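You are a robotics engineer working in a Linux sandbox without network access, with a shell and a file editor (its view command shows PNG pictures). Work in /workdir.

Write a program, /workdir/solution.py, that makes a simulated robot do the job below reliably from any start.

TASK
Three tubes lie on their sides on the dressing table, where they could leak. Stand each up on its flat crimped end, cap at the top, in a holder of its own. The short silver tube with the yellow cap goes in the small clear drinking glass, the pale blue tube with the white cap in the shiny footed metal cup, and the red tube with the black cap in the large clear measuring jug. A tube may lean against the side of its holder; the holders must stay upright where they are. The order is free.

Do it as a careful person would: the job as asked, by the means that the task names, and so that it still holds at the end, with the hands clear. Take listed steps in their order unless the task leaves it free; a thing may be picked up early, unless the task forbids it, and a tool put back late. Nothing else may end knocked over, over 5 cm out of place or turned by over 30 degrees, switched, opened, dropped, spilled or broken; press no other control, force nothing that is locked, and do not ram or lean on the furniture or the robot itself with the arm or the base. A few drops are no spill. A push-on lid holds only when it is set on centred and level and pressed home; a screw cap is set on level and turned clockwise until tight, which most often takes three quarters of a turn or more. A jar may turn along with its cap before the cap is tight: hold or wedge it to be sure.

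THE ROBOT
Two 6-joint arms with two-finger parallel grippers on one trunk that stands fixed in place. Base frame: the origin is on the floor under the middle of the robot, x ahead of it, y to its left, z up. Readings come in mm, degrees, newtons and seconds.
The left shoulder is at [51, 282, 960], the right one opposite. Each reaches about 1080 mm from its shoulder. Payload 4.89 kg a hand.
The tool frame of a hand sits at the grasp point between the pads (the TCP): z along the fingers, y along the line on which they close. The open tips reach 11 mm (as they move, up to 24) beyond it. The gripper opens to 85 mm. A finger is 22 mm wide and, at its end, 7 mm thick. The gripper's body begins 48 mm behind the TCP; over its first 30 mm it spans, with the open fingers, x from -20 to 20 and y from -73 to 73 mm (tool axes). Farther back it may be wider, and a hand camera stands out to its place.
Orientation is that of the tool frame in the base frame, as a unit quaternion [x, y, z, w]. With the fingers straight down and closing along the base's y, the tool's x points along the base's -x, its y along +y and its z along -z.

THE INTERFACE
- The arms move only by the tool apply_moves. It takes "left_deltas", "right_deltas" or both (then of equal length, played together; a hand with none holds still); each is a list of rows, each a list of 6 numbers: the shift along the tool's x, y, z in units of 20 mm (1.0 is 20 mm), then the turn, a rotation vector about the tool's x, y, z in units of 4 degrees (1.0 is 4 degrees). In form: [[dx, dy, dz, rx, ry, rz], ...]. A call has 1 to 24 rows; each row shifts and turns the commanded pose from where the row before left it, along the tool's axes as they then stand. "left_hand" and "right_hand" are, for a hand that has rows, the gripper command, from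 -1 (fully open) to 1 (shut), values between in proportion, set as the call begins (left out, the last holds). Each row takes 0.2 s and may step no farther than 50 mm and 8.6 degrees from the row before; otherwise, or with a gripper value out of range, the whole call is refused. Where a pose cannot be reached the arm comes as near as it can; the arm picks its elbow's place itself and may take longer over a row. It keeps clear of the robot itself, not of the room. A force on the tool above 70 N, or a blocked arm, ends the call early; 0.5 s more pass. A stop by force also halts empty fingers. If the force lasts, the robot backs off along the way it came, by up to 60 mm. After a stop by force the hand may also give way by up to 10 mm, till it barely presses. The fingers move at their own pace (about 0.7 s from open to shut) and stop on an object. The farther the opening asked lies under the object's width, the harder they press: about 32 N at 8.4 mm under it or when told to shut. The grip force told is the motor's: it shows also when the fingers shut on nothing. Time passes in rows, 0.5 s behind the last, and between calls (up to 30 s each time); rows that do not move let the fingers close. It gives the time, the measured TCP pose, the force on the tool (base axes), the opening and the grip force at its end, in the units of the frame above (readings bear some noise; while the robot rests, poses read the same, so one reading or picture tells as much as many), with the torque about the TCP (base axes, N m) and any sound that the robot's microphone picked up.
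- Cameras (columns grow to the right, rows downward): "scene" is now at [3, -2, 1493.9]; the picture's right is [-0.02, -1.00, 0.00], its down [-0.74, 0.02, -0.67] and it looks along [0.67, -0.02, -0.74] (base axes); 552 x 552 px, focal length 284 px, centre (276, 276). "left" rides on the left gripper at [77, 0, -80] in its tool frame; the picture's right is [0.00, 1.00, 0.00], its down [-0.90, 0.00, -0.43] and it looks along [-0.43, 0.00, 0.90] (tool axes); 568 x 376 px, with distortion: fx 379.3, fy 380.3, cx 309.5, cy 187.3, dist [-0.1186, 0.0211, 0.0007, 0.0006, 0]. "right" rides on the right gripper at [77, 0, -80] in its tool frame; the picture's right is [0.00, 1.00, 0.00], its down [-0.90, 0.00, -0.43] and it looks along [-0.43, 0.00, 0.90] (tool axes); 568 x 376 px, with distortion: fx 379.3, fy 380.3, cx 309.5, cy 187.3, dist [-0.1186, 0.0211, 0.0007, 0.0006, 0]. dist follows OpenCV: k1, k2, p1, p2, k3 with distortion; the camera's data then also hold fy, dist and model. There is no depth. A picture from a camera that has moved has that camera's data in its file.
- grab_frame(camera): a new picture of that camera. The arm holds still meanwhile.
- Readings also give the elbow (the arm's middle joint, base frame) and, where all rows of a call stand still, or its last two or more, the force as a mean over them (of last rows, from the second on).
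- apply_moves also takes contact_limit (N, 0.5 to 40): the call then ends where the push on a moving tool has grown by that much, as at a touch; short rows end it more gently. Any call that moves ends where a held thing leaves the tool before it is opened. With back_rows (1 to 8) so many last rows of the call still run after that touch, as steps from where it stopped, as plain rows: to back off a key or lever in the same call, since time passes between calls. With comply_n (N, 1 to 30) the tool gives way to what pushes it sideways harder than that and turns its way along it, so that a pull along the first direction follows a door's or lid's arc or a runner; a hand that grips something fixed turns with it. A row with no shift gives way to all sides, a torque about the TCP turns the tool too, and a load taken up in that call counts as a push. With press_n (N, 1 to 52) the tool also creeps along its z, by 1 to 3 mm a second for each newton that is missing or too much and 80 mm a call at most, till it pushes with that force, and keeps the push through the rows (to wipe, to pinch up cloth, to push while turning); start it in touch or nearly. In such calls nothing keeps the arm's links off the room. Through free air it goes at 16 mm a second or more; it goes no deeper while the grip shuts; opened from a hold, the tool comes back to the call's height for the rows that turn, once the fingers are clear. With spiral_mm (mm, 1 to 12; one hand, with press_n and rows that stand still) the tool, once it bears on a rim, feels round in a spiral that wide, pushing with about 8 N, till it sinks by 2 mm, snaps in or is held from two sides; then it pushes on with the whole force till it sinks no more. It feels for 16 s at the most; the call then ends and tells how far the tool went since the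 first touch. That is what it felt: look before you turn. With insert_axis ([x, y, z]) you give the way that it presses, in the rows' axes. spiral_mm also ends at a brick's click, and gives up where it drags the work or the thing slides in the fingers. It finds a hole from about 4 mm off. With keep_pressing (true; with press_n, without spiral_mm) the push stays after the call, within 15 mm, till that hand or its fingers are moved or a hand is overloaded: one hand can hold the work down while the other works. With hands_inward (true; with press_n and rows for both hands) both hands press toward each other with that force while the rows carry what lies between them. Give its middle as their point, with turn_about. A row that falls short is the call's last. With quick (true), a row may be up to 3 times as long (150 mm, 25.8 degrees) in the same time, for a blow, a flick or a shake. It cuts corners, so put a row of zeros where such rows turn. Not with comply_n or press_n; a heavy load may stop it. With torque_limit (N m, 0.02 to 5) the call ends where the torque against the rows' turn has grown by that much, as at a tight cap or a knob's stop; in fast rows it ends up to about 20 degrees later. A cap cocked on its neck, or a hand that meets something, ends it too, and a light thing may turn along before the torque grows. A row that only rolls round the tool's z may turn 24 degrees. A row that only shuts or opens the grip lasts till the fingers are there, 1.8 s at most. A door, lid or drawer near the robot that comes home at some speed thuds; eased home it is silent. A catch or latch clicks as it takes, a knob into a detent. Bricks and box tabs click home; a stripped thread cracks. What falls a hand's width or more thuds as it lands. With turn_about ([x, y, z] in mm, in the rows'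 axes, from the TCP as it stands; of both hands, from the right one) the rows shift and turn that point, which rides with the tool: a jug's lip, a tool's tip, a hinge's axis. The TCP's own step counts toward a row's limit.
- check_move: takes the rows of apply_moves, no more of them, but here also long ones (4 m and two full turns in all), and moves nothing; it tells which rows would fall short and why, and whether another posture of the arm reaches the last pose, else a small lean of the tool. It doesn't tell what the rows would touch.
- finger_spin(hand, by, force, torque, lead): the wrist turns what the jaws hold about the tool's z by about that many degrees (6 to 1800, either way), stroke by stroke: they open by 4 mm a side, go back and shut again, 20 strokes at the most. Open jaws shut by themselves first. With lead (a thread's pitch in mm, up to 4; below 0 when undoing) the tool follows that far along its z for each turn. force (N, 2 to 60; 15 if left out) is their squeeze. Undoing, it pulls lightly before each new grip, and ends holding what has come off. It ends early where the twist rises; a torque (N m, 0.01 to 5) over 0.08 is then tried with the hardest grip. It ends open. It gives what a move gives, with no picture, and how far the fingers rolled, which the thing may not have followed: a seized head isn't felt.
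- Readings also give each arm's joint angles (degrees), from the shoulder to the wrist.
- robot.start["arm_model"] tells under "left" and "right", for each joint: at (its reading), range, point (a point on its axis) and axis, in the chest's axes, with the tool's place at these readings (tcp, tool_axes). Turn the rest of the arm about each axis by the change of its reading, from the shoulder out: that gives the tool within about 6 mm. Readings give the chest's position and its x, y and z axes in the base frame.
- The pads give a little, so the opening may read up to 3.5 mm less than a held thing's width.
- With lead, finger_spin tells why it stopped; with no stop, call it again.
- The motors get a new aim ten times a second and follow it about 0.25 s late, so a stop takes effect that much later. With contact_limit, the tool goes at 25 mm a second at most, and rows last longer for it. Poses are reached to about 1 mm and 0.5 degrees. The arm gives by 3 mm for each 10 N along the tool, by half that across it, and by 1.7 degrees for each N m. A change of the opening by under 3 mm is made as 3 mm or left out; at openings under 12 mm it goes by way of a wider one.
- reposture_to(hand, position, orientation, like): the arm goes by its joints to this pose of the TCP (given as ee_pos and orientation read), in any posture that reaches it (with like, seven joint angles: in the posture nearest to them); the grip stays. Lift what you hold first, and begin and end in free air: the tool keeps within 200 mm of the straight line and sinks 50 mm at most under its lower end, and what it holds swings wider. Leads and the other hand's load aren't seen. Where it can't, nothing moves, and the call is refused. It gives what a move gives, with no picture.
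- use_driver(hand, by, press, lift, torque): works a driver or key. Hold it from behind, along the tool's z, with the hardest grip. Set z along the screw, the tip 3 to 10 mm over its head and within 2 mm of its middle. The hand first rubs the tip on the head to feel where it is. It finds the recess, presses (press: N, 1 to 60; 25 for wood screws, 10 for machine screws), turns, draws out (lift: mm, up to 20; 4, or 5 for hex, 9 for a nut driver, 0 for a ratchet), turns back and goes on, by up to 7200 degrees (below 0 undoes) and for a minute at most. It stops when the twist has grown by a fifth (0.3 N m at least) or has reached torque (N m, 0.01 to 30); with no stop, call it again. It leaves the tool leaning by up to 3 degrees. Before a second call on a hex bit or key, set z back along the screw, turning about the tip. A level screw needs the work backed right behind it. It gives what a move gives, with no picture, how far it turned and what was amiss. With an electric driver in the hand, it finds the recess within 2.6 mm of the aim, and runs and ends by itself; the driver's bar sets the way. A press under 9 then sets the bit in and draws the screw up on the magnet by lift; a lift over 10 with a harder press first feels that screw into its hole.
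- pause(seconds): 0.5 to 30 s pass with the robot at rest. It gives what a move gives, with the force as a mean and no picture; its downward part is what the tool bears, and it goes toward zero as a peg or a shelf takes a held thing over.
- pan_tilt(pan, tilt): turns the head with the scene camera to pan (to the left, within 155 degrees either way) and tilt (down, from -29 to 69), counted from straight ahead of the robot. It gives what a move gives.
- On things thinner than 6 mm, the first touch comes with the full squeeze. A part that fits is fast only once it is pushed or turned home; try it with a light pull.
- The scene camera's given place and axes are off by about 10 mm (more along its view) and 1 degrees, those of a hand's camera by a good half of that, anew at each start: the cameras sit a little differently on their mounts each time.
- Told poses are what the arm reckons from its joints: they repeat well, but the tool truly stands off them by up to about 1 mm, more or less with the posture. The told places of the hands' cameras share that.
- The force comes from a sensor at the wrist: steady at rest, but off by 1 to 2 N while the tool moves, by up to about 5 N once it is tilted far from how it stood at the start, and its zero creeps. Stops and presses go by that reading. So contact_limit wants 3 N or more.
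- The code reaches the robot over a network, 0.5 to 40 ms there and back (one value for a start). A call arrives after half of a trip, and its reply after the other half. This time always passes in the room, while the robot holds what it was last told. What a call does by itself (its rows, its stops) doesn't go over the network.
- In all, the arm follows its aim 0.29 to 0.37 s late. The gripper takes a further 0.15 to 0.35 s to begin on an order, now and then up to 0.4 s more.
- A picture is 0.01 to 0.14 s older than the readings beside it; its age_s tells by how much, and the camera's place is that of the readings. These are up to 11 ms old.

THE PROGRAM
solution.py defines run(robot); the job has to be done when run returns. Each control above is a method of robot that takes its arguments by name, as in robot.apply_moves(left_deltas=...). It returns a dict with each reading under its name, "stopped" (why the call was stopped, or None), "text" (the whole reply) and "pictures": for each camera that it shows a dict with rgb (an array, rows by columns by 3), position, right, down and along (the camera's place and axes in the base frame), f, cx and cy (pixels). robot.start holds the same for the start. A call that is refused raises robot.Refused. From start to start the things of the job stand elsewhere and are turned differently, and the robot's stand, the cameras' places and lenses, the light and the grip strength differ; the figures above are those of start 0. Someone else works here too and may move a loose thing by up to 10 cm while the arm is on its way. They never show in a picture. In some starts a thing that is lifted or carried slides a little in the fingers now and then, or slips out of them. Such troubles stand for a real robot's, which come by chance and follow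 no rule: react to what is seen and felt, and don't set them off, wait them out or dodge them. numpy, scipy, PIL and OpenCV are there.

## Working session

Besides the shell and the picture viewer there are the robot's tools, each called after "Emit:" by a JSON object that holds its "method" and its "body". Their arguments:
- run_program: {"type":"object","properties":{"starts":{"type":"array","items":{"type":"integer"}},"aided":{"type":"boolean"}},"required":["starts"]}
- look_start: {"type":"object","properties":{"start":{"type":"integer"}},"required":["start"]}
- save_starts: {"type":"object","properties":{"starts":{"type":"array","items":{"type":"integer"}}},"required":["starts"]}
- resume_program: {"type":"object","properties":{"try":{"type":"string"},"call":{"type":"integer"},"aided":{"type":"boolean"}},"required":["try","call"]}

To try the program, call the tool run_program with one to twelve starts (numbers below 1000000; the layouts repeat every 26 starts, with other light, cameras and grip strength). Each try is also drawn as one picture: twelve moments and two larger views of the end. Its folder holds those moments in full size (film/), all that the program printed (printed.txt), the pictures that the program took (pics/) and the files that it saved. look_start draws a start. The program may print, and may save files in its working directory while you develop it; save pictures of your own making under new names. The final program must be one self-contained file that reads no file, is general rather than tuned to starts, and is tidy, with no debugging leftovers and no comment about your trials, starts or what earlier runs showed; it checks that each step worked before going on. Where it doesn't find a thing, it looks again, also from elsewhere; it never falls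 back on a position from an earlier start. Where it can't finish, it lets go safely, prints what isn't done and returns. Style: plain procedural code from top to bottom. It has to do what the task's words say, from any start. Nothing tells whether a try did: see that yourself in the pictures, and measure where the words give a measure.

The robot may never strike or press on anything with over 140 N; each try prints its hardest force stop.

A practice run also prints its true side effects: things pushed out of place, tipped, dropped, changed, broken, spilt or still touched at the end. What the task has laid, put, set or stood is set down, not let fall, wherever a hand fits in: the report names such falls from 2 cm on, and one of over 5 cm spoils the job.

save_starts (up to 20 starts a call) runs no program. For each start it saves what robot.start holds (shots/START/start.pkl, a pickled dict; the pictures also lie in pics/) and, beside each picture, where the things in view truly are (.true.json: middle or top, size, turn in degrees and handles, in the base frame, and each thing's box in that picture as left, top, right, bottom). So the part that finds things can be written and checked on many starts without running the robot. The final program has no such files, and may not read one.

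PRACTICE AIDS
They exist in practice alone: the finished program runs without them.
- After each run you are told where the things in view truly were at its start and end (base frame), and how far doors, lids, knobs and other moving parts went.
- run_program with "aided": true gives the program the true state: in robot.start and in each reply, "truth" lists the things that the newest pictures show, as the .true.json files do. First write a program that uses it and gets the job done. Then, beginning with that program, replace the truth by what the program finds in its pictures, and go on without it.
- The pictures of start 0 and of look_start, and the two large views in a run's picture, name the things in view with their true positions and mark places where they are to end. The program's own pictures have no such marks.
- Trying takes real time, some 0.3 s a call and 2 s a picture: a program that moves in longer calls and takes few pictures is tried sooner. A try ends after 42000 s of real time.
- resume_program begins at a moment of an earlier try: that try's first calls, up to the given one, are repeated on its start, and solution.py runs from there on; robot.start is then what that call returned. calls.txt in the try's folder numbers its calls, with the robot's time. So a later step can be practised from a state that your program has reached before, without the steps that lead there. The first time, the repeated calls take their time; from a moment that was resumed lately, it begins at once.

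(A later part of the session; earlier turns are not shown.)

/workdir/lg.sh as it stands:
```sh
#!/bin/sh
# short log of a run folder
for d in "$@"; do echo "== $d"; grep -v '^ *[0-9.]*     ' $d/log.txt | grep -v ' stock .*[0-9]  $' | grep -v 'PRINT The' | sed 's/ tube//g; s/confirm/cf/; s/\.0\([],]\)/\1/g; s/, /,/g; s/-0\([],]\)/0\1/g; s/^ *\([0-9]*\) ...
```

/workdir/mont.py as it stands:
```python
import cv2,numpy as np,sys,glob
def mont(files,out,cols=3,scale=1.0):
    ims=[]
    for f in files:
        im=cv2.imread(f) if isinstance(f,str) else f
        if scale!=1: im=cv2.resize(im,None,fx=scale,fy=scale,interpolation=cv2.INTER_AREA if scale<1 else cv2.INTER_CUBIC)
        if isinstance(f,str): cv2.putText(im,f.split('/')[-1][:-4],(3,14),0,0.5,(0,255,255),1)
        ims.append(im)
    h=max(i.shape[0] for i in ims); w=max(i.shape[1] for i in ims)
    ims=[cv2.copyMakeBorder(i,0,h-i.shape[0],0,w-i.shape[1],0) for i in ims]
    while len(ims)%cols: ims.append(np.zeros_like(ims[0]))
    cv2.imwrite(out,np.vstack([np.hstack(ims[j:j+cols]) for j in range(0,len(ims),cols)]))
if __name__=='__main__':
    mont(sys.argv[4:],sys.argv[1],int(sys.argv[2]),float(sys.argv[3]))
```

```bash
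cd /workdir; ./lg.sh runs/012_start{1,4} | cut -c1-170;  ./lg.sh runs/012_start{2,7} | grep -E '==|PLAN|jug|PRINT|hold|sque' | head -48 | cut -c1-150
```

```text
== runs/012_start1
21 PLAN ('blue','left',[3,0,-30,0],8,None)
41 cf o01 blue e0.75 c0.87 d[0,2.1,-0.9,0.1,0,0]
45 cf o02 blue e0.76 c0.87 d[0,0.3,-0.2,-0.1,0,0]
53 squeeze left 30.0 30.0 29.0 True
55 DROP stopped in row 8 (left hand): the held thing left the tool; the commanded pose is now the measured one [([660.8,407.8,907.4],21.7,0.2)] 
55 PRINT Looking again: the blue slipped out of the fingers.
86 PLAN ('silver','left',[3,-8,-36,-10],47,None)
104 cf o03 silver e0.71 c0.89 d[0,1.5,-0.3,-0.6,0,0]
108 cf o04 silver e0.72 c0.89 d[0,0.1,0,0.1,0,0]
116 squeeze left 32.0 32.3 28.4 True
120 hold o05 silver same 0.73 wide 0.52 d[1.9,-0.2,-1.5,-3.4,0.1,-7.9] w 32.3
126 cf o06 glass e0.66 c0.83 d[5.7,3,0,0,0,0]
129 hold o07 silver same 0.87 wide 0.89 d[1.5,0,0.9,0.4,-0.1,-2.1] w 32.3
142 lower 2.6
142 cf o08 glass e0.69 c0.00 d[-2.2,-0.8,0,0,0,0]
178 PLAN ('blue','left',[3,0,-24,0],49,None)
195 cf o09 blue e0.72 c0.87 d[0,-1.4,-1,-0.2,0,0]
200 cf o10 blue e0.74 c0.87 d[0,0,0.5,0.1,0,0]
208 squeeze left 30.0 29.6 28.5 True
211 hold o11 blue same 0.90 wide 0.90 d[-0.6,-0.4,0.5,0.7,0.8,-7.1] w 29.6
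218 cf o12 metal cup e0.94 c0.89 d[2.1,-0.2,0,0,0,0]
221 hold o13 blue same 0.83 wide 0.81 d[-0.3,-0.1,0.1,0.1,-0.4,-1.3] w 29.6
234 lower 0.9
234 cf o14 metal cup e0.80 c0.31 d[4,1.6,0,0,0,0]
267 PLAN ('red','left',[35,0,20,0],78,'[780,110,834.7] h-120 t86')
287 cf o15 red e0.86 c0.83 d[0,0.8,-2.8,0.1,0,0]
291 cf o16 red e0.80 c0.75 d[0,0.7,-1.5,-0.2,0,0]
299 squeeze left 27.3 24.3 17.6 True
302 hold o17 red same 0.50 wide 0.70 d[0.9,1.2,20.3,0.5,-6.7,-5] w 23.9
322 lower -4.9
355 PLAN ('red','right',[3,0,-42,0],8,None)
374 cf o18 red e0.87 c0.87 d[0,-1,3.9,0.1,0,0]
378 cf o19 red e0.85 c0.87 d[0,0.3,0.2,-0.2,0,0]
385 squeeze right 28.0 27.7 28.5 True
388 hold o20 red same 0.93 wide 0.97 d[1.8,-0.1,-0.5,0.1,0.6,3.3] w 27.7
393 cf o21 jug e0.68 c0.89 d[0.1,2.1,0,0,0,0]
397 hold o22 red same 0.94 wide 0.92 d[0.1,0.4,-0.6,-0.4,0.3,-3] w 27.7
413 lower 3.5
413 cf o23 jug e0.35 c0.75 d[2.7,-3,0,0,0,0]
413 PRINT Looking again: the jug is no longer where it was.
446 hold o24 red same 0.88 wide 0.84 d[1.7,0.9,-1.5,0.8,0,-2.4] w 27.7
458 cf o25 jug e0.69 c0.89 d[-1.4,1,0,0,0,0]
461 hold o26 red same 0.92 wide 0.93 d[1.2,-0.2,-0.5,0.2,0.2,-0.7] w 27.7
478 lower 1.5
478 cf o27 jug e0.50 c0.75 d[0.3,-1.5,0,0,0,0]
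== runs/012_start4
21 PLAN ('silver','left',[3,-8,-42,10],36,None)
41 cf o01 silver e0.72 c0.89 d[0,-1.1,1.7,0.3,0,0]
45 cf o02 silver e0.74 c0.89 d[0,0.3,0.9,0.1,0,0]
53 squeeze left 32.0 32.9 35.4 True
56 hold o03 silver same 0.85 wide 0.86 d[-0.1,-0.5,-2.1,-3.5,0.4,1.5] w 32.9
60 cf o04 glass e0.70 c0.86 d[-1.4,-0.3,0,0,0,0]
63 hold o05 silver same 0.89 wide 0.96 d[-0.3,0.3,1.2,0.1,0.2,1.5] w 32.9
76 lower 3.4
76 cf o06 glass e0.71 c0.67 d[2.4,-3.5,0,0,0,0]
108 PLAN ('blue','left',[35,0,-6,0],54,'[838,282,835.7] h90 t84')
130 cf o07 blue e0.76 c0.88 d[0,2,-0.2,-0.7,0,0]
134 cf o08 blue e0.86 c0.88 d[0,-0.1,0.3,0,0,0]
142 squeeze left 30.0 26.4 17.3 True
145 hold o09 blue same 0.60 wide 0.64 d[0.2,0.3,1,1.4,-0.7,3.6] w 26.4
147 DROP stopped in row 10 (left hand): the held thing left the tool; the commanded pose is now the measured one [([840.7,264.8,972.4],20.5,0.1)] 0,-0.0001],[0,1,0],[0.00
147 PRINT Looking again: the blue slipped out of the fingers.
176 PLAN ('blue','left',[35,0,-6,0],54,'[878,240,835.7] h120 t84')
196 cf o10 blue e0.83 c0.88 d[0,0,-0.5,0.3,0,0]
200 cf o11 blue e0.84 c0.88 d[0,0,0.3,0,0,0]
209 squeeze left 30.0 26.4 17.3 True
211 hold o12 blue same 0.52 wide 0.71 d[6.3,-0.8,10.4,0.1,-5.9,-2.8] w 26.4
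227 lower -6.6
260 PLAN ('blue','left',[3,0,-42,0],0,None)
278 cf o13 blue e0.81 c0.88 d[0,1,0.6,0.1,0,0]
282 cf o14 blue e0.79 c0.88 d[0,0.1,-0.3,0.1,0,0]
289 squeeze left 30.0 29.4 35.4 True
292 hold o15 blue same 0.78 wide 0.81 d[0.4,0.2,-0.2,-0.2,0.1,-1.2] w 29.4
297 cf o16 metal cup e0.93 c0.68 d[0.3,2,0,0,0,0]
300 hold o17 blue same 0.91 wide 0.73 d[1.1,0.3,-0.3,0.1,-0.7,-3.6] w 29.4
313 lower 2.3
313 cf o18 metal cup e0.78 c0.73 d[0.8,0.8,0,0,0,0]
346 PLAN ('red','right',[35,0,7,0],98,'[798,-160,834.7] h150 t86')
366 cf o19 red e0.92 c0.87 d[0,0.6,-0.2,-0.4,0,0]
370 cf o20 red e0.90 c0.84 d[0,0.1,0,0,0,0]
379 squeeze right 27.3 23.9 20.6 True
381 hold o21 red same 0.49 wide 0.73 d[0.4,-1.1,5.9,0.1,-7.9,0.4] w 23.9
394 lower -4.2
427 PLAN ('red','right',[3,0,-42,0],5,None)
447 cf o22 red e0.83 c0.87 d[0,-0.8,3.5,-0.1,0,0]
451 cf o23 red e0.75 c0.87 d[0,0,-0.4,0.1,0,0]
458 squeeze right 28.0 27.9 35.7 True
461 hold o24 red same 0.93 wide 0.97 d[2.1,-1.2,-0.8,1.1,0.6,-10.6] w 27.9
470 cf o25 jug e0.61 c0.89 d[-0.8,1.8,0,0,0,0]
474 hold o26 red same 0.93 wide 0.94 d[0.5,0.1,-0.6,0.4,0.3,-4.9] w 27.9
490 lower 3.0
490 cf o27 jug e0.37 c0.54 d[-0.5,1.6,0,0,0,0]
490 PRINT Looking again: the jug is no longer where it was.
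522 hold o28 red same 0.86 wide 0.92 d[0.2,-0.1,0.1,-0.1,0.5,4.4] w 27.9
534 cf o29 jug e0.62 c0.87 d[2.3,2.1,0,0,0,0]
538 hold o30 red same 0.88 wide 0.94 d[0.5,0.4,0,-0.4,0,0.7] w 27.9
555 lower 3.0
555 cf o31 jug e0.39 c0.50 d[-2.6,1,0,0,0,0]
555 PRINT Looking again: the jug is no longer where it was.
586 hold o32 red same 0.89 wide 0.90 d[-0.1,0.6,-0.5,-0.2,-0.2,3.4] w 27.9
598 cf o33 jug e0.63 c0.89 d[4,2.2,0,0,0,0]
602 hold o34 red same 0.95 wide 0.96 d[0,-0.3,-0.7,0.1,-0.4,5.5] w 27.9
620 lower 1.6
620 cf o35 jug e0.51 c0.58 d[-0.9,0.5,0,0,0,0]
== runs/012_start2
21 PLAN ('silver','left',[3,0,-48,0],29,None)
56 squeeze left 32.0 32.0 32.7 True
59 hold o03 silver same 0.79 wide 0.79 d[0,1.7,0.1,-1.6,-0.2,2.5] w 32.0
70 hold o05 silver same 0.85 wide 0.85 d[0.2,-0.9,-0.5,0.3,0,-4.7] w 32.0
120 PLAN ('blue','left',[35,180,-32,0],81,'[738,60,835.7] h60 t84')
154 squeeze left 30.0 26.4 19.1 True
157 hold o09 blue same 0.54 wide 0.56 d[1.1,-1.2,-0.1,1.1,-0.1,5.3] w 26.4
206 PLAN ('blue','left',[3,0,-42,0],0,None)
236 squeeze left 30.0 29.9 32.6 True
239 hold o12 blue same 0.74 wide 0.78 d[-0.5,1.2,0.2,-1,-0.1,0.8] w 29.9
247 hold o14 blue same 0.92 wide 0.94 d[-0.8,0.1,0.9,0,-0.1,4.6] w 29.9
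293 PLAN ('red','right',[90,16,20,0],148,'[700,22,834.7] h150 t86')
315 PRINT Looking again: the red is no longer where it was.
345 PLAN ('red','right',[3,-16,-6,10],171,'[778,-20,834.7] h150 t86')
376 squeeze right 28.0 27.5 32.3 True
379 hold o20 red same 0.85 wide 0.86 d[1.2,0.3,-3.4,0.6,-0.1,-3.3] w 27.5
431 PLAN ('red','right',[3,0,-42,0],6,None)
464 squeeze right 28.0 28.1 32.6 True
467 hold o23 red same 0.87 wide 0.97 d[1.3,0.4,0.6,-0.4,0.3,-1.4] w 28.1
477 cf o24 jug e0.64 c0.89 d[-2.7,0.1,0,0,0,0]
480 hold o25 red same 0.85 wide 0.92 d[1.2,0.1,-0.5,0.2,0.1,0.4] w 28.1
496 cf o26 jug e0.44 c0.75 d[2.8,1.9,0,0,0,0]
496 PRINT Looking again: the jug is no longer where it was.
529 hold o27 red same 0.80 wide 0.84 d[-1.1,-1.4,-1.6,-0.6,-0.4,7.6] w 28.1
540 cf o28 jug e0.60 c0.89 d[0.8,-0.4,0,0,0,0]
543 hold o29 red same 0.79 wide 0.91 d[0.1,-0.6,-0.3,-0.3,0.1,5.4] w 28.1
560 cf o30 jug e0.38 c0.72 d[5.3,3.2,0,0,0,0]
560 PRINT Looking again: the jug is no longer where it was.
594 hold o31 red same 0.79 wide 0.80 d[-1.8,-0.7,-1.7,0.5,-0.3,-2.7] w 28.1
605 cf o32 jug e0.64 c0.89 d[1.1,-4.1,0,0,0,0]
609 hold o33 red same 0.77 wide 0.81 d[-0.6,0.1,0.2,-0.5,-0.3,-0.7] w 28.1
626 cf o34 jug e0.56 c0.74 d[3.3,2.2,0,0,0,0]
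== runs/012_start7
21 PLAN ('blue','left',[3,0,-42,0],8,None)
55 squeeze left 30.0 29.9 40.6 True
58 hold o03 blue same 0.82 wide 0.82 d[-0.6,0.5,-0.3,-0.8,0.4,-1.6] w 29.9
69 hold o05 blue same 0.86 wide 0.77 d[-0.5,-0.6,-0.6,-0.7,-0.5,-2.1] w 29.9
114 PLAN ('silver','left',[35,0,20,0],87,'[788,238,836.7] h-150 t83')
148 squeeze left 33.8 29.9 21.7 True
151 hold o09 silver same 0.67 wide 0.58 d[1.6,-1.7,-0.5,0.4,-0.5,-10.2] w 29.9
202 PLAN ('silver','left',[3,0,-54,0],21,None)
233 squeeze left 32.0 31.5 40.6 True
236 hold o12 silver same 0.78 wide 0.78 d[-0.1,1.3,-1.1,-0.8,0.4,-1.8] w 31.5
246 hold o14 silver same 0.86 wide 0.86 d[0.7,-0.7,-0.3,-0.5,0,-0.6] w 31.5
292 PLAN ('red','right',[3,0,20,0],99,'[868,-162,834.7] h-90 t86')
324 squeeze right 28.0 27.6 41.0 True
327 hold o18 red same 0.89 wide 0.90 d[0.1,-0.7,1.9,-0.3,0.6,3.2] w 27.6
```

```bash
cd /workdir; A=runs/012_start1; B=runs/012_start4; C=runs/012_start2; python3 mont.py v/a.png 4 0.7 $A/o{17,21,23,27}.jpg $B/o{09,12,21,27}.jpg $C/o{17,30,09}.jpg $A/o14.jpg; ./lg.sh runs/012_start2 | grep -A3 '293 PLAN' | cut -c1-150; ./lg.sh runs/012_start7 | grep -A7 '292 PLAN' | cut -c1-150;  ./lg.sh runs/012_start7 | grep 'cf.*jug' | cut -c1-40 | paste -sd' '; grep -E '^ *(86|176)\.[0-9]     ' $A/log.txt $B/log.txt | grep -o 'blu [^|]*'
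```

```text
293 PLAN ('red','right',[90,16,20,0],148,'[700,22,834.7] h150 t86')
310 cf o16 red e0.96 c0.73 d[0,-1.5,-2.4,-0.1,0,0]
315 cf o17 red e0.97 c0.47 d[0,0.1,-0.6,0.1,0,0]
315 PRINT Looking again: the red is no longer where it was.
292 PLAN ('red','right',[3,0,20,0],99,'[868,-162,834.7] h-90 t86')
312 cf o16 red e0.90 c0.86 d[0,0.4,0.5,0.3,0,0]
316 cf o17 red e0.87 c0.80 d[0,0.1,0,0,0,0]
324 squeeze right 28.0 27.6 41.0 True
327 hold o18 red same 0.89 wide 0.90 d[0.1,-0.7,1.9,-0.3,0.6,3.2] w 27.6
327 PRINT Looking again: there is no room to lay the red down.
356 hold o19 red same 0.63 wide 0.52 d[4.4,-2.9,-3.1,-2.1,0.1,-13.2] w 27.6
378 lower -3.5
454 cf o23 jug e0.62 c0.89 d[-1.6,0.1,0, 474 cf o25 jug e0.36 c0.67 d[2.4,-0.7,0, 517 cf o27 jug e0.61 c0.89 d[1.4,-1.2,0, 536 cf o29 jug e0.33 c0.25 d[-2.4,-0.2,0 580 cf o31 jug e0.62 c0.81 d[0.4,-2.2,0, 600 cf o33 jug e0.30 c0.67 d[4.9,1.9,0,0 729 cf o38 jug e0.61 c0.89 d[0.3,-1.3,0, 749 cf o40 jug e0.27 c0.50 d[-2,0.8,0,0, 793 cf o42 jug e0.60 c0.79 d[0.7,-1.8,0, 814 cf o44 jug e0.30 c0.50 d[-4.9,-0.8,0 857 cf o46 jug e0.61 c0.89 d[0.6,-0.9,0, 878 cf o48 jug e0.35 c0.50 d[0,1.1,0,0,0
blu [669.7, 410.1, 837.4] h132 t85 
blu [893.6, 286.0, 837.8] h41 t84 
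```

View /workdir/v/a.png

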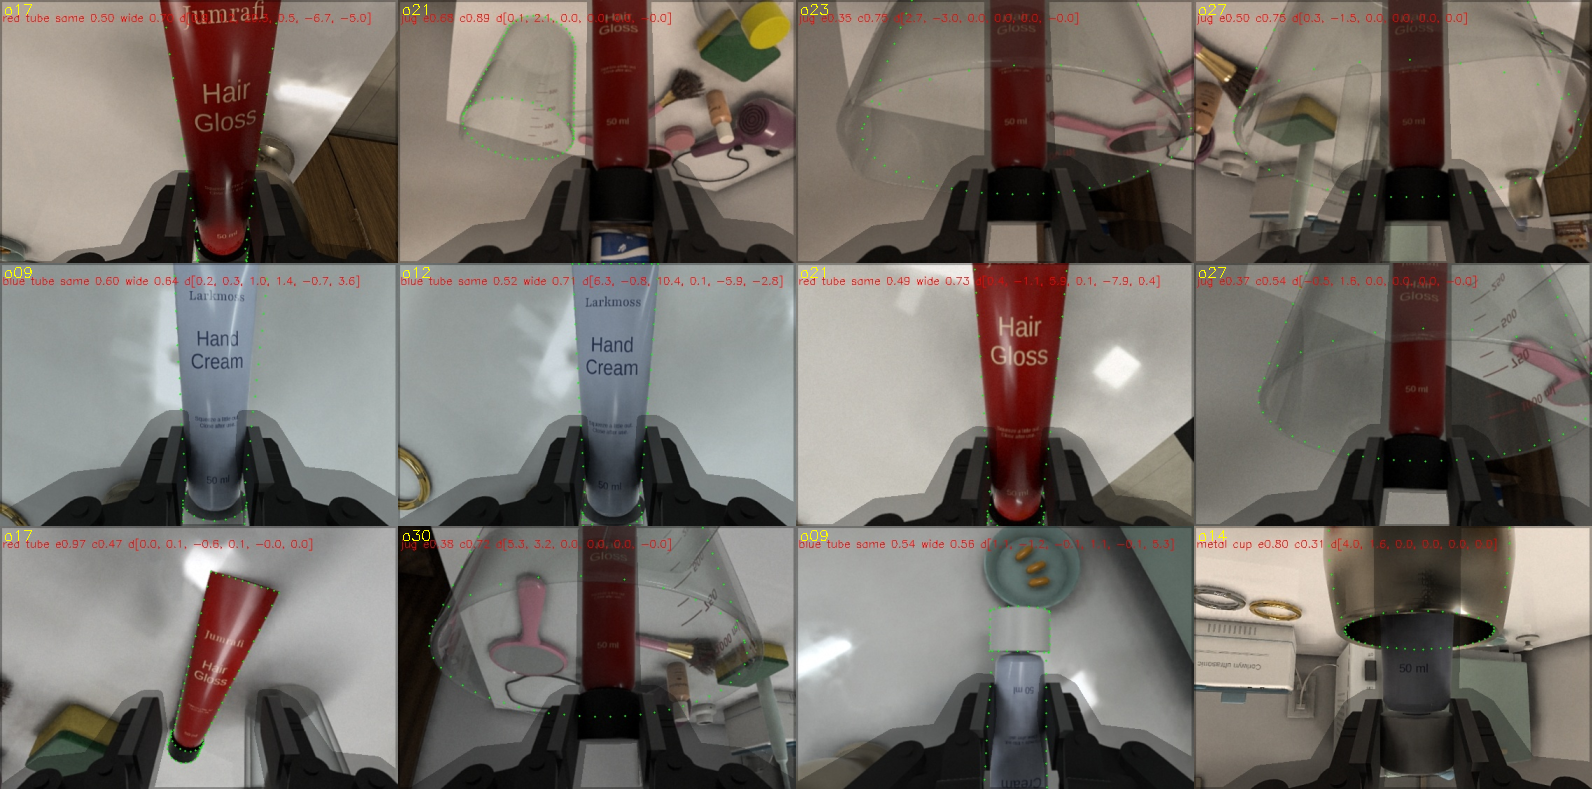

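```bash
cd /workdir && ls && cat build.sh && wc -l src/*.py && cat src/p1.py
```

```text
base0.py
build.sh
cal0.pkl
cal0.py
d1.py
d2.py
d3.py
data.py
ev1.py
ev2.py
exp1.py
exp2.py
exp3.py
exp4.py
lg.sh
meas.py
mont.py
ortho.py
pics
prof.py
runs
shots
solution.py
src
start0
tab.py
v
z.py
#!/bin/sh
cd /workdir; cat src/p1.py src/p2.py src/p3.py src/p4.py > solution.py; [ "$1" = dev ] && cat src/dev.py >> solution.py; python3 -c "import solution" && wc -l solution.py
   80 src/dev.py
  145 src/p1.py
  366 src/p2.py
  267 src/p3.py
  335 src/p4.py
 1193 total
"""Stand three tubes, cap up, in their holders.

The hand cameras survey the table and find tubes and holders by their outlines
and colours. Each tube is taken by its cap with slanted fingers, turned upright
and lowered till it touches its holder's floor. A tube that can't be taken that
way is first laid down somewhere handier. Lengths are in mm, angles in degrees.
"""
import itertools

import cv2
import numpy as np
from scipy.ndimage import distance_transform_edt, maximum_filter
from scipy.optimize import least_squares
from scipy.spatial.transform import Rotation

UP = np.array([0.0, 0.0, 1.0])
SIDE = {"left": 1.0, "right": -1.0}

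# The left arm; the right one is its mirror image. The joint ranges are the parts that are used.
SHOULDER = np.array([60.0, 420.0, 960.0])
UPPER_ARM, FOREARM, WRIST_ASIDE, WRIST_LINK, HAND_LENGTH = 425.0, 392.0, 134.0, 100.0, 242.0
JOINT_RANGES = np.array([(-100, 100), (-45, 105), (15, 155), (-55, 262), (30, 150), (-170, 170)])

# The dressing table, measured from its front edge and its middle.
TABLE_Z, TABLE_WIDTH, TABLE_DEPTH = 820.0, 1300.0, 560.0
WALLS = (665.0, -760.0)     # left and right of the middle
BACK = 445.0                # appliances stand behind this line
TALL_FROM = 400.0           # odds and ends may be tall behind this line and are low before it
LOW, TALL = 40.0, 240.0     # their heights
CELL = 4.0                  # the grid on which things are looked for

MARGIN, TIGHT = 20.0, 5.0   # room kept on the way and at work
SKIM = 3.0                  # room kept between finger tips and table
ON_CAP = 3.0                # how far below its middle a cap is gripped
SPREAD, RELEASE = 16.0, 12.0  # how much wider than a tube the fingers open to take it and to let it go
FIRM, GENTLE = 27.0, 15.0   # the least grip in newtons on a cap and on a tube's soft body
READY = 110.0               # how far back along its fingers a hand waits before a tube
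LIFT = 75.0                 # how far a tube is lifted straight up
HOVER = 30.0                # how far over the rim the crimp waits
DETOUR = 50.0               # the cost of laying a tube down once more
ROUNDS = 20                 # of looking and acting, at the most

# Where the left hand looks the table over from: x, y, z, heading and tilt. The right one mirrors it.
SURVEY = [(520, 330, 1130, 0, 20), (600, 430, 1250, 0, 0), (760, 430, 1220, -70, 0),
          (740, 300, 1200, 0, -15), (760, 180, 1220, 70, 0), (620, 150, 1250, 0, 3)]

# A tube's frame lies in the middle of its cap: z points away from the crimp, y along it.
# length: from there to the crimp; cap, neck, crimp: half widths; slope: of its axis when lying.
TUBES = {
    "silver tube": dict(holder="glass", length=111.5, cap=16.0, neck=15.0, crimp=21.0, slope=6.5,
                        colours=("yellow", "grey")),
    "blue tube": dict(holder="metal cup", length=127.5, cap=15.0, neck=13.5, crimp=19.0, slope=6.0,
                      colours=("white", "blue")),
    "red tube": dict(holder="jug", length=148.5, cap=14.0, neck=12.5, crimp=17.5, slope=4.5,
                     colours=("black", "red")),
}
# A holder's frame lies on the table under its axis; the jug's x points to its handle.
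# profile: (height, radius) of the outside; lean and foot: how a tube is stood in it.
HOLDERS = {
    "glass": dict(profile=[(0, 29.5), (95, 36)], floor=6.0, clear=True, lean=8.0, foot=0.0),
    "metal cup": dict(profile=[(0, 38.5), (5, 38.5), (14, 27), (22, 27), (35, 34), (48, 37), (60, 38),
                               (72, 37), (86, 34), (102, 29)], floor=14.0, clear=False, lean=5.0, foot=0.0),
    "jug": dict(profile=[(0, 48.5), (145, 58.5)], floor=4.0, clear=True, lean=6.0, foot=6.0),
}


# ---------------------------------------------------------------- geometry
# A pose is a 4 x 4 matrix; most functions also take stacks of them.

def unit(v):
    return v / np.linalg.norm(v, axis=-1, keepdims=True)


def dot(a, b):
    return (a * b).sum(-1)


def shift(x=0.0, y=0.0, z=0.0):
    return moved(np.eye(4), np.stack(np.broadcast_arrays(x, y, z), -1))


def turn(axis, degrees):
    """The pose turned about the named axis."""
    return step(np.multiply.outer(degrees, np.eye(6)[3 + "xyz".index(axis)]))


def step(amounts):
    """The pose for a shift and a rotation vector, six numbers in all."""
    pose = moved(np.eye(4), amounts[..., :3])
    turns = Rotation.from_rotvec(amounts[..., 3:].reshape(-1, 3), degrees=True)
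    pose[..., :3, :3] = turns.as_matrix().reshape(amounts.shape[:-1] + (3, 3))
    return pose


def step_between(a, b):
    """The six numbers that lead from pose a to pose b, in a's axes."""
    change = np.linalg.inv(a) @ b
    turns = Rotation.from_matrix(change[..., :3, :3].reshape(-1, 3, 3)).as_rotvec(degrees=True)
    return np.concatenate([change[..., :3, 3], turns.reshape(change.shape[:-2] + (3,))], -1)


def moved(pose, offset):
    """The pose shifted along the base's axes."""
    offset = np.asarray(offset, float)
    extra = np.zeros(offset.shape[:-1] + (4, 4))
    extra[..., :3, 3] = offset
    return pose + extra


def carried(pose, points):
    """Points given in a pose's frame, in the base frame."""
    return points @ np.swapaxes(pose[..., :3, :3], -1, -2) + pose[..., None, :3, 3]


def hand_pose(x, y, z, heading, tilt):
    """Fingers down, then tilted toward the heading; the camera is on the side away from it."""
    return shift(x, y, z) @ turn("z", heading) @ turn("y", 180.0 - tilt)


def lying(name, x, y, heading):
    """A tube on the table with its cap at x, y, pointing along the heading."""
    tube = TUBES[name]
    return shift(x, y, TABLE_Z + tube["cap"] + 0.7) @ turn("z", heading) @ turn("y", 90.0 - tube["slope"])


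def standing(name, holder_pose, heading, lean, foot):
    """A tube on its holder's floor, its crimp set off by foot and its top leaning along the heading."""
    tube = TUBES[name]
    floor = shift(*holder_pose[:2, 3], TABLE_Z + HOLDERS[tube["holder"]]["floor"])
    return floor @ turn("z", heading) @ shift(x=foot) @ turn("y", lean) @ shift(z=tube["length"])


def heading_of(direction):
    return np.degrees(np.arctan2(direction[..., 1], direction[..., 0]))


def axis_points(name, pose, count=2):
    """Points along a tube's axis, from the crimp to the middle of the cap."""
    return carried(pose, np.linspace(-TUBES[name]["length"], 0.0, count)[:, None] * UP)


def tip_reach(opening):
    """How far the finger tips stand beyond the TCP."""
    return np.sqrt(57.0 ** 2 - (opening / 2 - 5.9) ** 2) - 32.7
```

```bash
cd /workdir && cat src/p2.py
```

```text
# ---------------------------------------------------------------- pictures

def project(view, points):
    """Pixels of points in the base frame; what is behind the camera lands far outside."""
    local = (points - view["pose"][:3, 3]) @ view["pose"][:3, :3]
    depth = np.maximum(local[..., 2], 1e-3)
    x, y = local[..., 0] / depth, local[..., 1] / depth
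    k1, k2, p1, p2 = view["dist"][:4]
    r2 = np.minimum(x * x + y * y, 4.0)
    scale = 1 + k1 * r2 + k2 * r2 * r2
    (fx, _, cx), (_, fy, cy) = view["lens"][:2]
    u = fx * (x * scale + 2 * p1 * x * y + p2 * (r2 + 2 * x * x)) + cx
    v = fy * (y * scale + p1 * (r2 + 2 * y * y) + 2 * p2 * x * y) + cy
    return np.clip(np.stack([u, v], -1), -3000, 3000).astype(np.float32)


def sample(image, pixels):
    """An image's values at a 2-D array of pixels; zero outside."""
    return cv2.remap(image, pixels, None, cv2.INTER_LINEAR)


def hide(view, points, margin):
    """Mark the part of a view behind the hull of these points as unseen."""
    hull = cv2.convexHull(project(view, points).astype(np.int32))
    cv2.fillConvexPoly(view["seen"], hull, 0.0)
    cv2.polylines(view["seen"], [hull], True, 0.0, 2 * margin)


def hide_fingers(view, margin):
    view["seen"] = np.ones(view["rgb"].shape[:2], np.float32)
    view["seen"][:3] = view["seen"][-3:] = view["seen"][:, :3] = view["seen"][:, -3:] = 0.0
    gap, tip = view["opening"] / 2, tip_reach(view["opening"])
    pad = [(11, gap, tip), (11, gap + 7, tip), (11, gap + 13, tip - 8), (11, gap, tip - 42), (14, gap + 16, tip - 42)]
    link = [(14, gap, tip - 38), (14, gap + 31, tip - 44), (19, 8, -60), (19, 68, -60)]
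    for part, side in itertools.product((pad, link), (1, -1)):
        corners = np.vstack([np.multiply(part, (face, side, 1)) for face in (1, -1)])
        hide(view, carried(view["tool"], corners), margin)


def new_view(picture, hand, tool, opening):
    """A hand camera's picture with its lens, its told pose and its edge maps."""
    told = moved(np.eye(4), picture["position"])
    told[:3, :3] = Rotation.from_matrix(np.stack([picture[k] for k in ("right", "down", "along")], 1)).as_matrix()
    lens = np.array([[picture["f"], 0, picture["cx"]], [0, picture["fy"], picture["cy"]], [0, 0, 1.0]])
    view = dict(hand=hand, tool=tool, opening=opening, told=told, pose=told, lens=lens,
                dist=np.asarray(picture["dist"], float), rgb=np.ascontiguousarray(picture["rgb"]), edges=[])
    light = np.log(view["rgb"].astype(np.float32) + 20.0)
    for blur, spread, faint in ((1.0, 0.7, 0.006), (1.2, 2.5, 0.003)):
        smooth = cv2.GaussianBlur(light, (0, 0), blur)
        gx, gy = cv2.Sobel(smooth, -1, 1, 0) / 8, cv2.Sobel(smooth, -1, 0, 1) / 8
        xx, yy, xy = (cv2.GaussianBlur(g.mean(-1), (0, 0), spread) for g in (gx * gx, gy * gy, gx * gy))
        strength = np.sqrt(xx + yy) + 1e-6
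        ridge = strength / (cv2.GaussianBlur(strength, (0, 0), 2.0 + 2 * spread) + strength + 2 * faint)
        view["edges"].append(np.dstack([xx - yy, 2 * xy]) * (2 * ridge / strength ** 2)[..., None])
    return view


def ramp(value, low, high):
    return np.clip((value - low) / (high - low), 0.0, 1.0)


def add_colours(view, white):
    """Maps of how well each pixel fits each colour, given the table's colour."""
    rgb = cv2.GaussianBlur(view["rgb"], (0, 0), 1.0).astype(np.float32)
    r, g, b = np.moveaxis(np.log((rgb + 4.0) / (white + 4.0)).astype(np.float32), -1, 0)
    plain = ramp(np.maximum(abs(r - g), abs(b - g)), 0.22, 0.12)
    glare = ramp(rgb.max(-1), 244.0, 252.0)
    view["colours"] = dict(
        red=ramp(r - g, 0.55, 0.9),
        yellow=ramp(g - b, 0.6, 1.0) * ramp(abs(r - g), 0.28, 0.16),
        blue=ramp(b - g, 0.03, 0.08) * ramp(b - r, 0.05, 0.11) * ramp(g - r, 0.2, 0.12) * (1 - glare),
        black=ramp(np.maximum(r, g), -0.7, -1.1),
        white=ramp(b - r, 0.11, 0.05) * ramp(g, -0.9, -0.6) * plain,
        grey=plain * ramp(g, -1.5, -1.1),
        dark=ramp(b, -0.35, -0.7),
        pale=plain * ramp(g, -0.8, -0.5),
        bare=np.maximum(ramp(np.maximum(abs(r - g), abs(b - g)), 0.09, 0.05) * ramp(g, -0.45, -0.3), glare))


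def find_mounts(views):
    """How each hand camera truly sits on its mount, from details that several views share."""
    sift = cv2.SIFT_create(1500, contrastThreshold=0.015, enable_precise_upscale=True)
    details = []
    for view in views:
        keys, looks = sift.detectAndCompute(cv2.cvtColor(view["rgb"], cv2.COLOR_RGB2GRAY), view["seen"].astype(np.uint8))
        if len(keys) > 2:
            flat = cv2.undistortPoints(np.array([[k.pt] for k in keys]), view["lens"], view["dist"])[:, 0]
            details.append((view, unit(np.c_[flat, np.ones(len(flat))]), np.sqrt(looks / looks.sum(1, keepdims=True))))
    pairs, rays = [], []
    for i, j in itertools.combinations(range(len(details)), 2):
        unlike = 1 - details[i][2] @ details[j][2].T
        best, two = unlike.argmin(1), np.sort(unlike, 1)[:, :2]
        good = (unlike.argmin(0)[best] == np.arange(len(best))) & (two[:, 0] < 0.64 * two[:, 1])
        pairs += [(i, j)] * good.sum()
        rays.append(np.stack([details[i][1][good], details[j][1][best[good]]], 1))
    pairs, rays = np.array(pairs), np.concatenate(rays)
    told = np.array([d[0]["told"] for d in details])
    which = [list(SIDE).index(d[0]["hand"]) for d in details]

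    def misses(errors):
        """By how many pixels each pair of rays fails to meet, and the nearer range."""
        poses = (told @ step(errors.reshape(2, 6))[which])[pairs]
        a, b = np.einsum("npij,npj->pni", poses[..., :3, :3], rays)
        base, across = poses[:, 1, :3, 3] - poses[:, 0, :3, 3], np.cross(a, b)
        ranges = np.array([(np.cross(base, ray) * across).sum(1) for ray in (a, b)]) / (across ** 2).sum(1)
        return views[0]["lens"][0, 0] * (base * unit(across)).sum(1) / np.hypot(*ranges), ranges.min(0)

    errors, usual = np.zeros(12), np.tile([8.0, 8.0, 12.0, 1.0, 1.0, 1.0], 2)
    miss, near = misses(errors)
    good = (abs(miss) < 20) & (near > 150) & (near < 2000)
    for tolerance in (4.0, 1.5, 0.6):
        errors = least_squares(lambda e: np.r_[misses(e)[0][good], e / usual], errors, loss="cauchy", f_scale=tolerance).x
    return dict(zip(SIDE, step(errors.reshape(2, 6))))


def grid(xs, ys, z):
    return np.stack(np.meshgrid(xs, ys, [z], indexing="ij"), -1)[:, :, 0]


def from_above(views, points, image_of):
    """Each view's values of an image at a grid of points; NaN where it doesn't show them."""
    layers = []
    for view in views:
        pixels = project(view, points)
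        layer = sample(image_of(view).astype(np.float32), pixels)
        layer[sample(view["seen"], pixels) < 1] = np.nan
        layers.append(layer)
    return np.array(layers)


def mean_seen(layers, doubt=0.5):
    """The mean over the views that show a point, held back where they are few."""
    return np.nansum(layers, 0) / (np.isfinite(layers).sum(0) + doubt)


def find_table(views):
    """x of the table's front edge and y of its middle."""
    xs, ys = np.arange(400.0, 900.0, 2.0), np.arange(-900.0, 900.0, 2.0)
    light = from_above(views, grid(xs, ys, TABLE_Z), lambda view: np.log(view["rgb"].mean(-1) + 20.0))
    rise = mean_seen(np.clip(light[:, 4:] - light[:, :-4], -0.5, 0.5))
    front = xs[2:-2][rise[:, abs(ys) < 450].mean(1).argmax()]
    jump = mean_seen(np.minimum(abs(light[:, :, 4:] - light[:, :, :-4]), 0.2))[(xs > front + 10)].mean(0)
    span = int(TABLE_WIDTH / 2)
    return front, ys[2:-2][(jump[span:] + jump[:-span]).argmax()] + TABLE_WIDTH / 2


def table_colour(views, front, middle):
    top = grid(front + np.arange(20.0, 260.0, 10.0), middle + np.arange(-600.0, 600.0, 10.0), TABLE_Z)
    return np.nanmedian(from_above(views, top, lambda view: view["rgb"]).reshape(-1, 3), 0)


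# ---------------------------------------------------------------- finding things

def shape_of(name, length=None):
    """What a thing looks like; of a tube, length keeps only so much below the middle of its cap.

    parts: stacks of ellipses (height, half depth, half width); patches: colours with points inside them.
    """
    if name in HOLDERS:
        heights, radii = np.transpose(HOLDERS[name]["profile"])
        z, clear = np.linspace(0.0, heights[-1], 19), HOLDERS[name]["clear"]
        inside = np.array(list(itertools.product((-14, 14), (-14, 14), (0.4 * z[-1], 0.9 * z[-1]))))
        return dict(parts=[np.c_[z, np.interp(z, heights, radii), np.interp(z, heights, radii)]], clear=clear,
                    patches=[("pale" if clear else "dark", inside)])
    tube = TUBES[name]
    length = length or tube["length"]
    body = np.linspace((-tube["length"], 0.8, tube["crimp"]), (-14.0, tube["neck"], tube["neck"]), 18)
    cap = np.linspace((-10.0, tube["cap"], tube["cap"]), (10.0, tube["cap"], tube["cap"]), 6)
    in_cap = np.array(list(itertools.product((0,), (-9.0, 0.0, 9.0), (-2.0, 4.0))))
    in_body = np.array(list(itertools.product((0,), (-9.0, 9.0), np.linspace(6 - length, -26.0, 6))))
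    return dict(parts=[body[body[:, 0] >= -length], cap], clear=False, patches=list(zip(tube["colours"], (in_cap, in_body))))


def surface(rings, count=40):
    """Points on a stack of ellipses, and the directions round them."""
    angle = np.arange(count) * 2 * np.pi / count
    z, a, b = rings.T[..., None]
    return (np.stack([a * np.cos(angle), b * np.sin(angle), z + 0 * angle], -1),
            np.stack([-a * np.sin(angle), b * np.cos(angle), 0 * z * angle], -1))


def outline(shape, eye):
    """Points and directions of the edges that a shape shows to an eye, in its own frame."""
    points, directions = [], []
    for rings in shape["parts"]:
        skin, around = surface(rings)
        normal = unit(np.cross(around, np.gradient(skin, axis=0)))
        facing = (normal * (eye - skin)).sum(-1)
        i, j = np.nonzero(facing * np.roll(facing, -1, 1) < 0)
        k = (j + 1) % skin.shape[1]
        share = (facing[i, j] / (facing[i, j] - facing[i, k]))[:, None]
        points.append(skin[i, j] * (1 - share) + skin[i, k] * share)
        directions.append(np.cross(normal[i, j] * (1 - share) + normal[i, k] * share, eye - points[-1]))
        if rings[0, 1] < 1.0:
            points.append(np.linspace(-0.85, 0.85, 10)[:, None] * (0, rings[0, 2], 0) + rings[0, 0] * UP)
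            directions.append(np.tile((0.0, 1.0, 0.0), (10, 1)))
        if rings is shape["parts"][-1]:
            for end, shows in ((0, facing[0] > 0), (-1, (facing[-1] > 0) | (eye[2] > rings[-1, 0]))):
                shows = shows & (np.arange(len(shows)) % len(shape["parts"]) == 0)
                points.append(skin[end, shows])
                directions.append(around[end, shows])
    points, directions = np.vstack(points), unit(np.vstack(directions))
    if shape["clear"]:
        return points, directions
    z, a, b = np.vstack(shape["parts"]).T[..., None]
    way = (z - points[:, 2]) / (eye[2] - points[:, 2] + 1e-9)
    x, y = np.moveaxis(points[:, :2] + way[..., None] * (eye - points)[:, :2], -1, 0)
    shows = ~((way > 1e-3) & (way < 1) & (np.hypot(x / a, y / b) < 0.97)).any(0)
    return points[shows], directions[shows]


def hide_thing(view, shape, pose, margin):
    hide(view, carried(pose, surface(np.vstack(shape["parts"]), 12)[0].reshape(-1, 3)), margin)


def edge_fit(view, poses, points, directions, blur):
    """For each pose, the summed agreement of these edges with a view, and how many it shows."""
    pixels = project(view, carried(poses, points))
    du, dv = np.moveaxis(project(view, carried(poses, points + directions)) - pixels, -1, 0)
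    edge, seen = sample(view["edges"][blur], pixels), sample(view["seen"], pixels)
    agreement = (edge[..., 0] * (dv * dv - du * du) - edge[..., 1] * 2 * du * dv) / (du * du + dv * dv + 1e-9)
    return np.array([(agreement * seen).sum(1), seen.sum(1)])


def outlines_in(shape, pose, views):
    """The views that show a shape near this pose, each with its outline there."""
    shown = []
    for view in views:
        points, directions = outline(shape, (np.linalg.inv(pose) @ view["pose"])[:3, 3])
        if sample(view["seen"], project(view, carried(pose, points))[None]).mean() > 0.15:
            shown.append((view, points, directions))
    return shown


def likeness(shape, poses, shown, blur):
    """For each pose, how well the outline and how well the colours fit, both up to about 1."""
    edges, colours = np.zeros((2, len(poses))), np.zeros((len(shape["patches"]), 2, len(poses)))
    for view, points, directions in shown:
        edges += edge_fit(view, poses, points, directions, blur)
        for total, (colour, inside) in zip(colours, shape["patches"]):
            pixels = project(view, carried(poses, inside))
            seen = sample(view["seen"], pixels)
            total += (sample(view["colours"][colour], pixels) * seen).sum(1), seen.sum(1)
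    return edges[0] / (edges[1] + 10), (colours[:, 0] / (colours[:, 1] + 1)).prod(0) ** (1 / len(colours))


def fit(shape, pose, views, spread, rounds=8, tries=250):
    """Move a pose till the shape fits the views best, searching by spread (six numbers, own axes).

    Returns a match: the pose, and how well outline and colours fit there.
    """
    random, spread = np.random.default_rng(0), np.asarray(spread, float)
    mean, scatter = np.zeros(6), np.diag(spread ** 2)
    for number in range(rounds):
        shown = outlines_in(shape, pose @ step(mean), views)
        amounts = random.multivariate_normal(mean, scatter, tries, method="eigh", check_valid="ignore")
        edges, colours = likeness(shape, pose @ step(amounts), shown, int(number < rounds // 3))
        strain = ((amounts / np.maximum(spread, 1e-3)) ** 2).sum(1)
        best = amounts[np.argsort(0.002 * strain - edges - 0.3 * colours)[:tries // 12]]
        scatter = (best - mean).T @ (best - mean) / len(best)
        mean = best.mean(0)
    pose = pose @ step(mean)
    edges, colours = likeness(shape, pose[None], outlines_in(shape, pose, views), 0)
    return dict(pose=pose, edges=edges[0], colours=colours[0])


def merit(match):
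    return match["edges"] + match["colours"]


def believed(match):
    return match["edges"] > 0.33 and match["colours"] > 0.4


def peaks(values, points, count):
    """The points at the highest local peaks of a grid of values."""
    tops = np.argwhere(values == maximum_filter(values, 7))
    return [points[i, j] for i, j in sorted(tops, key=lambda top: -values[tuple(top)])[:count]]


def best_fit(shape, groups, views, spread):
    """The best match that comes of trying groups of nearby poses and fitting the most promising."""
    picks = []
    for poses in groups:
        scores = sum(likeness(shape, poses, outlines_in(shape, poses[len(poses) // 2], views), 1))
        picks.append((scores.max(), poses[scores.argmax()]))
    picks.sort(key=lambda pick: -pick[0])
    best = max((fit(shape, pose, views, spread, 6) for _, pose in picks[:5]), key=merit)
    return max(best, fit(shape, best["pose"], views, np.multiply(spread, 0.6)), key=merit)


def combinations(*ranges):
    return np.reshape(np.meshgrid(*ranges, indexing="ij"), (len(ranges), -1)).astype(float)


def handle_heading(pose, views):
    """Where the jug's handle points, from its edges and those of the spout."""
    lines = [((59, y, 130), (90, y, 128)) for y in (-8, 8)] + [((95, y, 120), (95, y, 28)) for y in (-8, 8)]
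    lines += [((x, 0, 120), (x, 0, 28)) for x in (88, 101)] + [((-53, y, 145), (-70, 0.15 * y, 145)) for y in (-26, 26)]
    points = np.vstack([np.linspace(*line, 8) for line in lines])
    directions = unit(np.repeat(np.diff(lines, axis=1)[:, 0], 8, 0))
    headings = np.arange(0.0, 360.0, 2.0)
    total = sum(edge_fit(view, pose @ turn("z", headings), points, directions, 1) for view in views)
    return headings[(total[0] / (total[1] + 20)).argmax()]


def find_holder(name, views, xs, ys):
    """The best match for a holder over a grid of places."""
    shape, places = shape_of(name), grid(xs, ys, TABLE_Z)
    points, directions = (part.reshape(-1, 3) for part in surface(shape["parts"][0][[0, -1]], 20))
    total = np.zeros((2,) + places.shape[:2])
    for view in views:
        shown = sample(view["seen"], project(view, places + 50 * UP)) > 0
        for row in np.flatnonzero(shown.any(1)):
            total[:, row, shown[row]] += edge_fit(view, shift(*places[row, shown[row]].T), points, unit(directions), 1)
    colour, inside = shape["patches"][0]
    tint = mean_seen(from_above(views, places + inside.mean(0), lambda view: view["colours"][colour]))
    matches = [fit(shape, shift(*place), views, (3, 3, 0, 0, 0, 0), 6, 60)
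               for place in peaks(total[0] / (total[1] + 30) + 0.2 * tint, places, 5)]
    match = max(matches, key=lambda match: match["edges"] + 0.3 * match["colours"])
    if name == "jug":
        match["pose"] = match["pose"] @ turn("z", handle_heading(match["pose"], views))
    return match


def find_lying(name, views, xs, ys):
    """The best match for a lying tube over a grid of places."""
    tube, places = TUBES[name], grid(xs, ys, TABLE_Z + 15)
    by_cap = tube["colours"][0] == "yellow"
    colour, reach = (tube["colours"][0], 0.0) if by_cap else (tube["colours"][1], tube["length"] / 2 + 5)
    tint = mean_seen(from_above(views, places, lambda view: view["colours"][colour]))
    yaw, along, aside = combinations(np.arange(-12, 13, 6), np.arange(-7, 8) * (1 if by_cap else 6), (-4, 0, 4))
    groups = [shift(x, y) @ turn("z", heading + yaw) @ lying(name, reach + along, aside, 0.0)
              for x, y, _ in peaks(cv2.GaussianBlur(tint, (0, 0), 1.5 if by_cap else 4.0), places, 3)
              for heading in np.arange(0.0, 360.0, 30.0)]
    match = best_fit(shape_of(name), groups, views, (3, 3, 5, 3, 2, 5))
    match["pose"][2, 3] = max(match["pose"][2, 3], TABLE_Z + tube["cap"])
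    return match


def find_standing(name, views, holder_pose):
    """The best match for a tube that stands cap up in its holder."""
    holder = HOLDERS[TUBES[name]["holder"]]
    height, radius = holder["profile"][-1]
    shows = None if holder["clear"] else TUBES[name]["length"] - (height - holder["floor"]) + 8
    yaw, foot, top = combinations((-10, 0, 10), np.linspace(-0.6, 0.6, 5) * radius, np.linspace(0.2, 1.0, 5) * (radius - 13))
    lean = np.degrees(np.arctan2(top - foot, height - holder["floor"]))
    groups = [standing(name, holder_pose, heading + yaw, lean, foot) for heading in np.arange(0.0, 360.0, 30.0)]
    return best_fit(shape_of(name, shows), groups, views, (3, 3, 2, 2, 2, 10))


def find_clutter(views, xs, ys, things):
    """For a grid of places, whether something other than the tubes and holders may lie there."""
    places = grid(xs, ys, TABLE_Z + 3)
    layers = np.sort(np.nan_to_num(from_above(views, places, lambda view: view["colours"]["bare"])), 0)
    clutter = layers[-2] < 0.5
    for name, pose in things.items():
        if name in TUBES:
            points, radius = axis_points(name, pose, 20), 30.0
        else:
            points, radius = [pose[:3, 3]], np.max(HOLDERS[name]["profile"], 0)[1] + 15
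        for point in points:
            clutter &= np.linalg.norm((places - point)[..., :2], axis=-1) > radius
    return clutter
```

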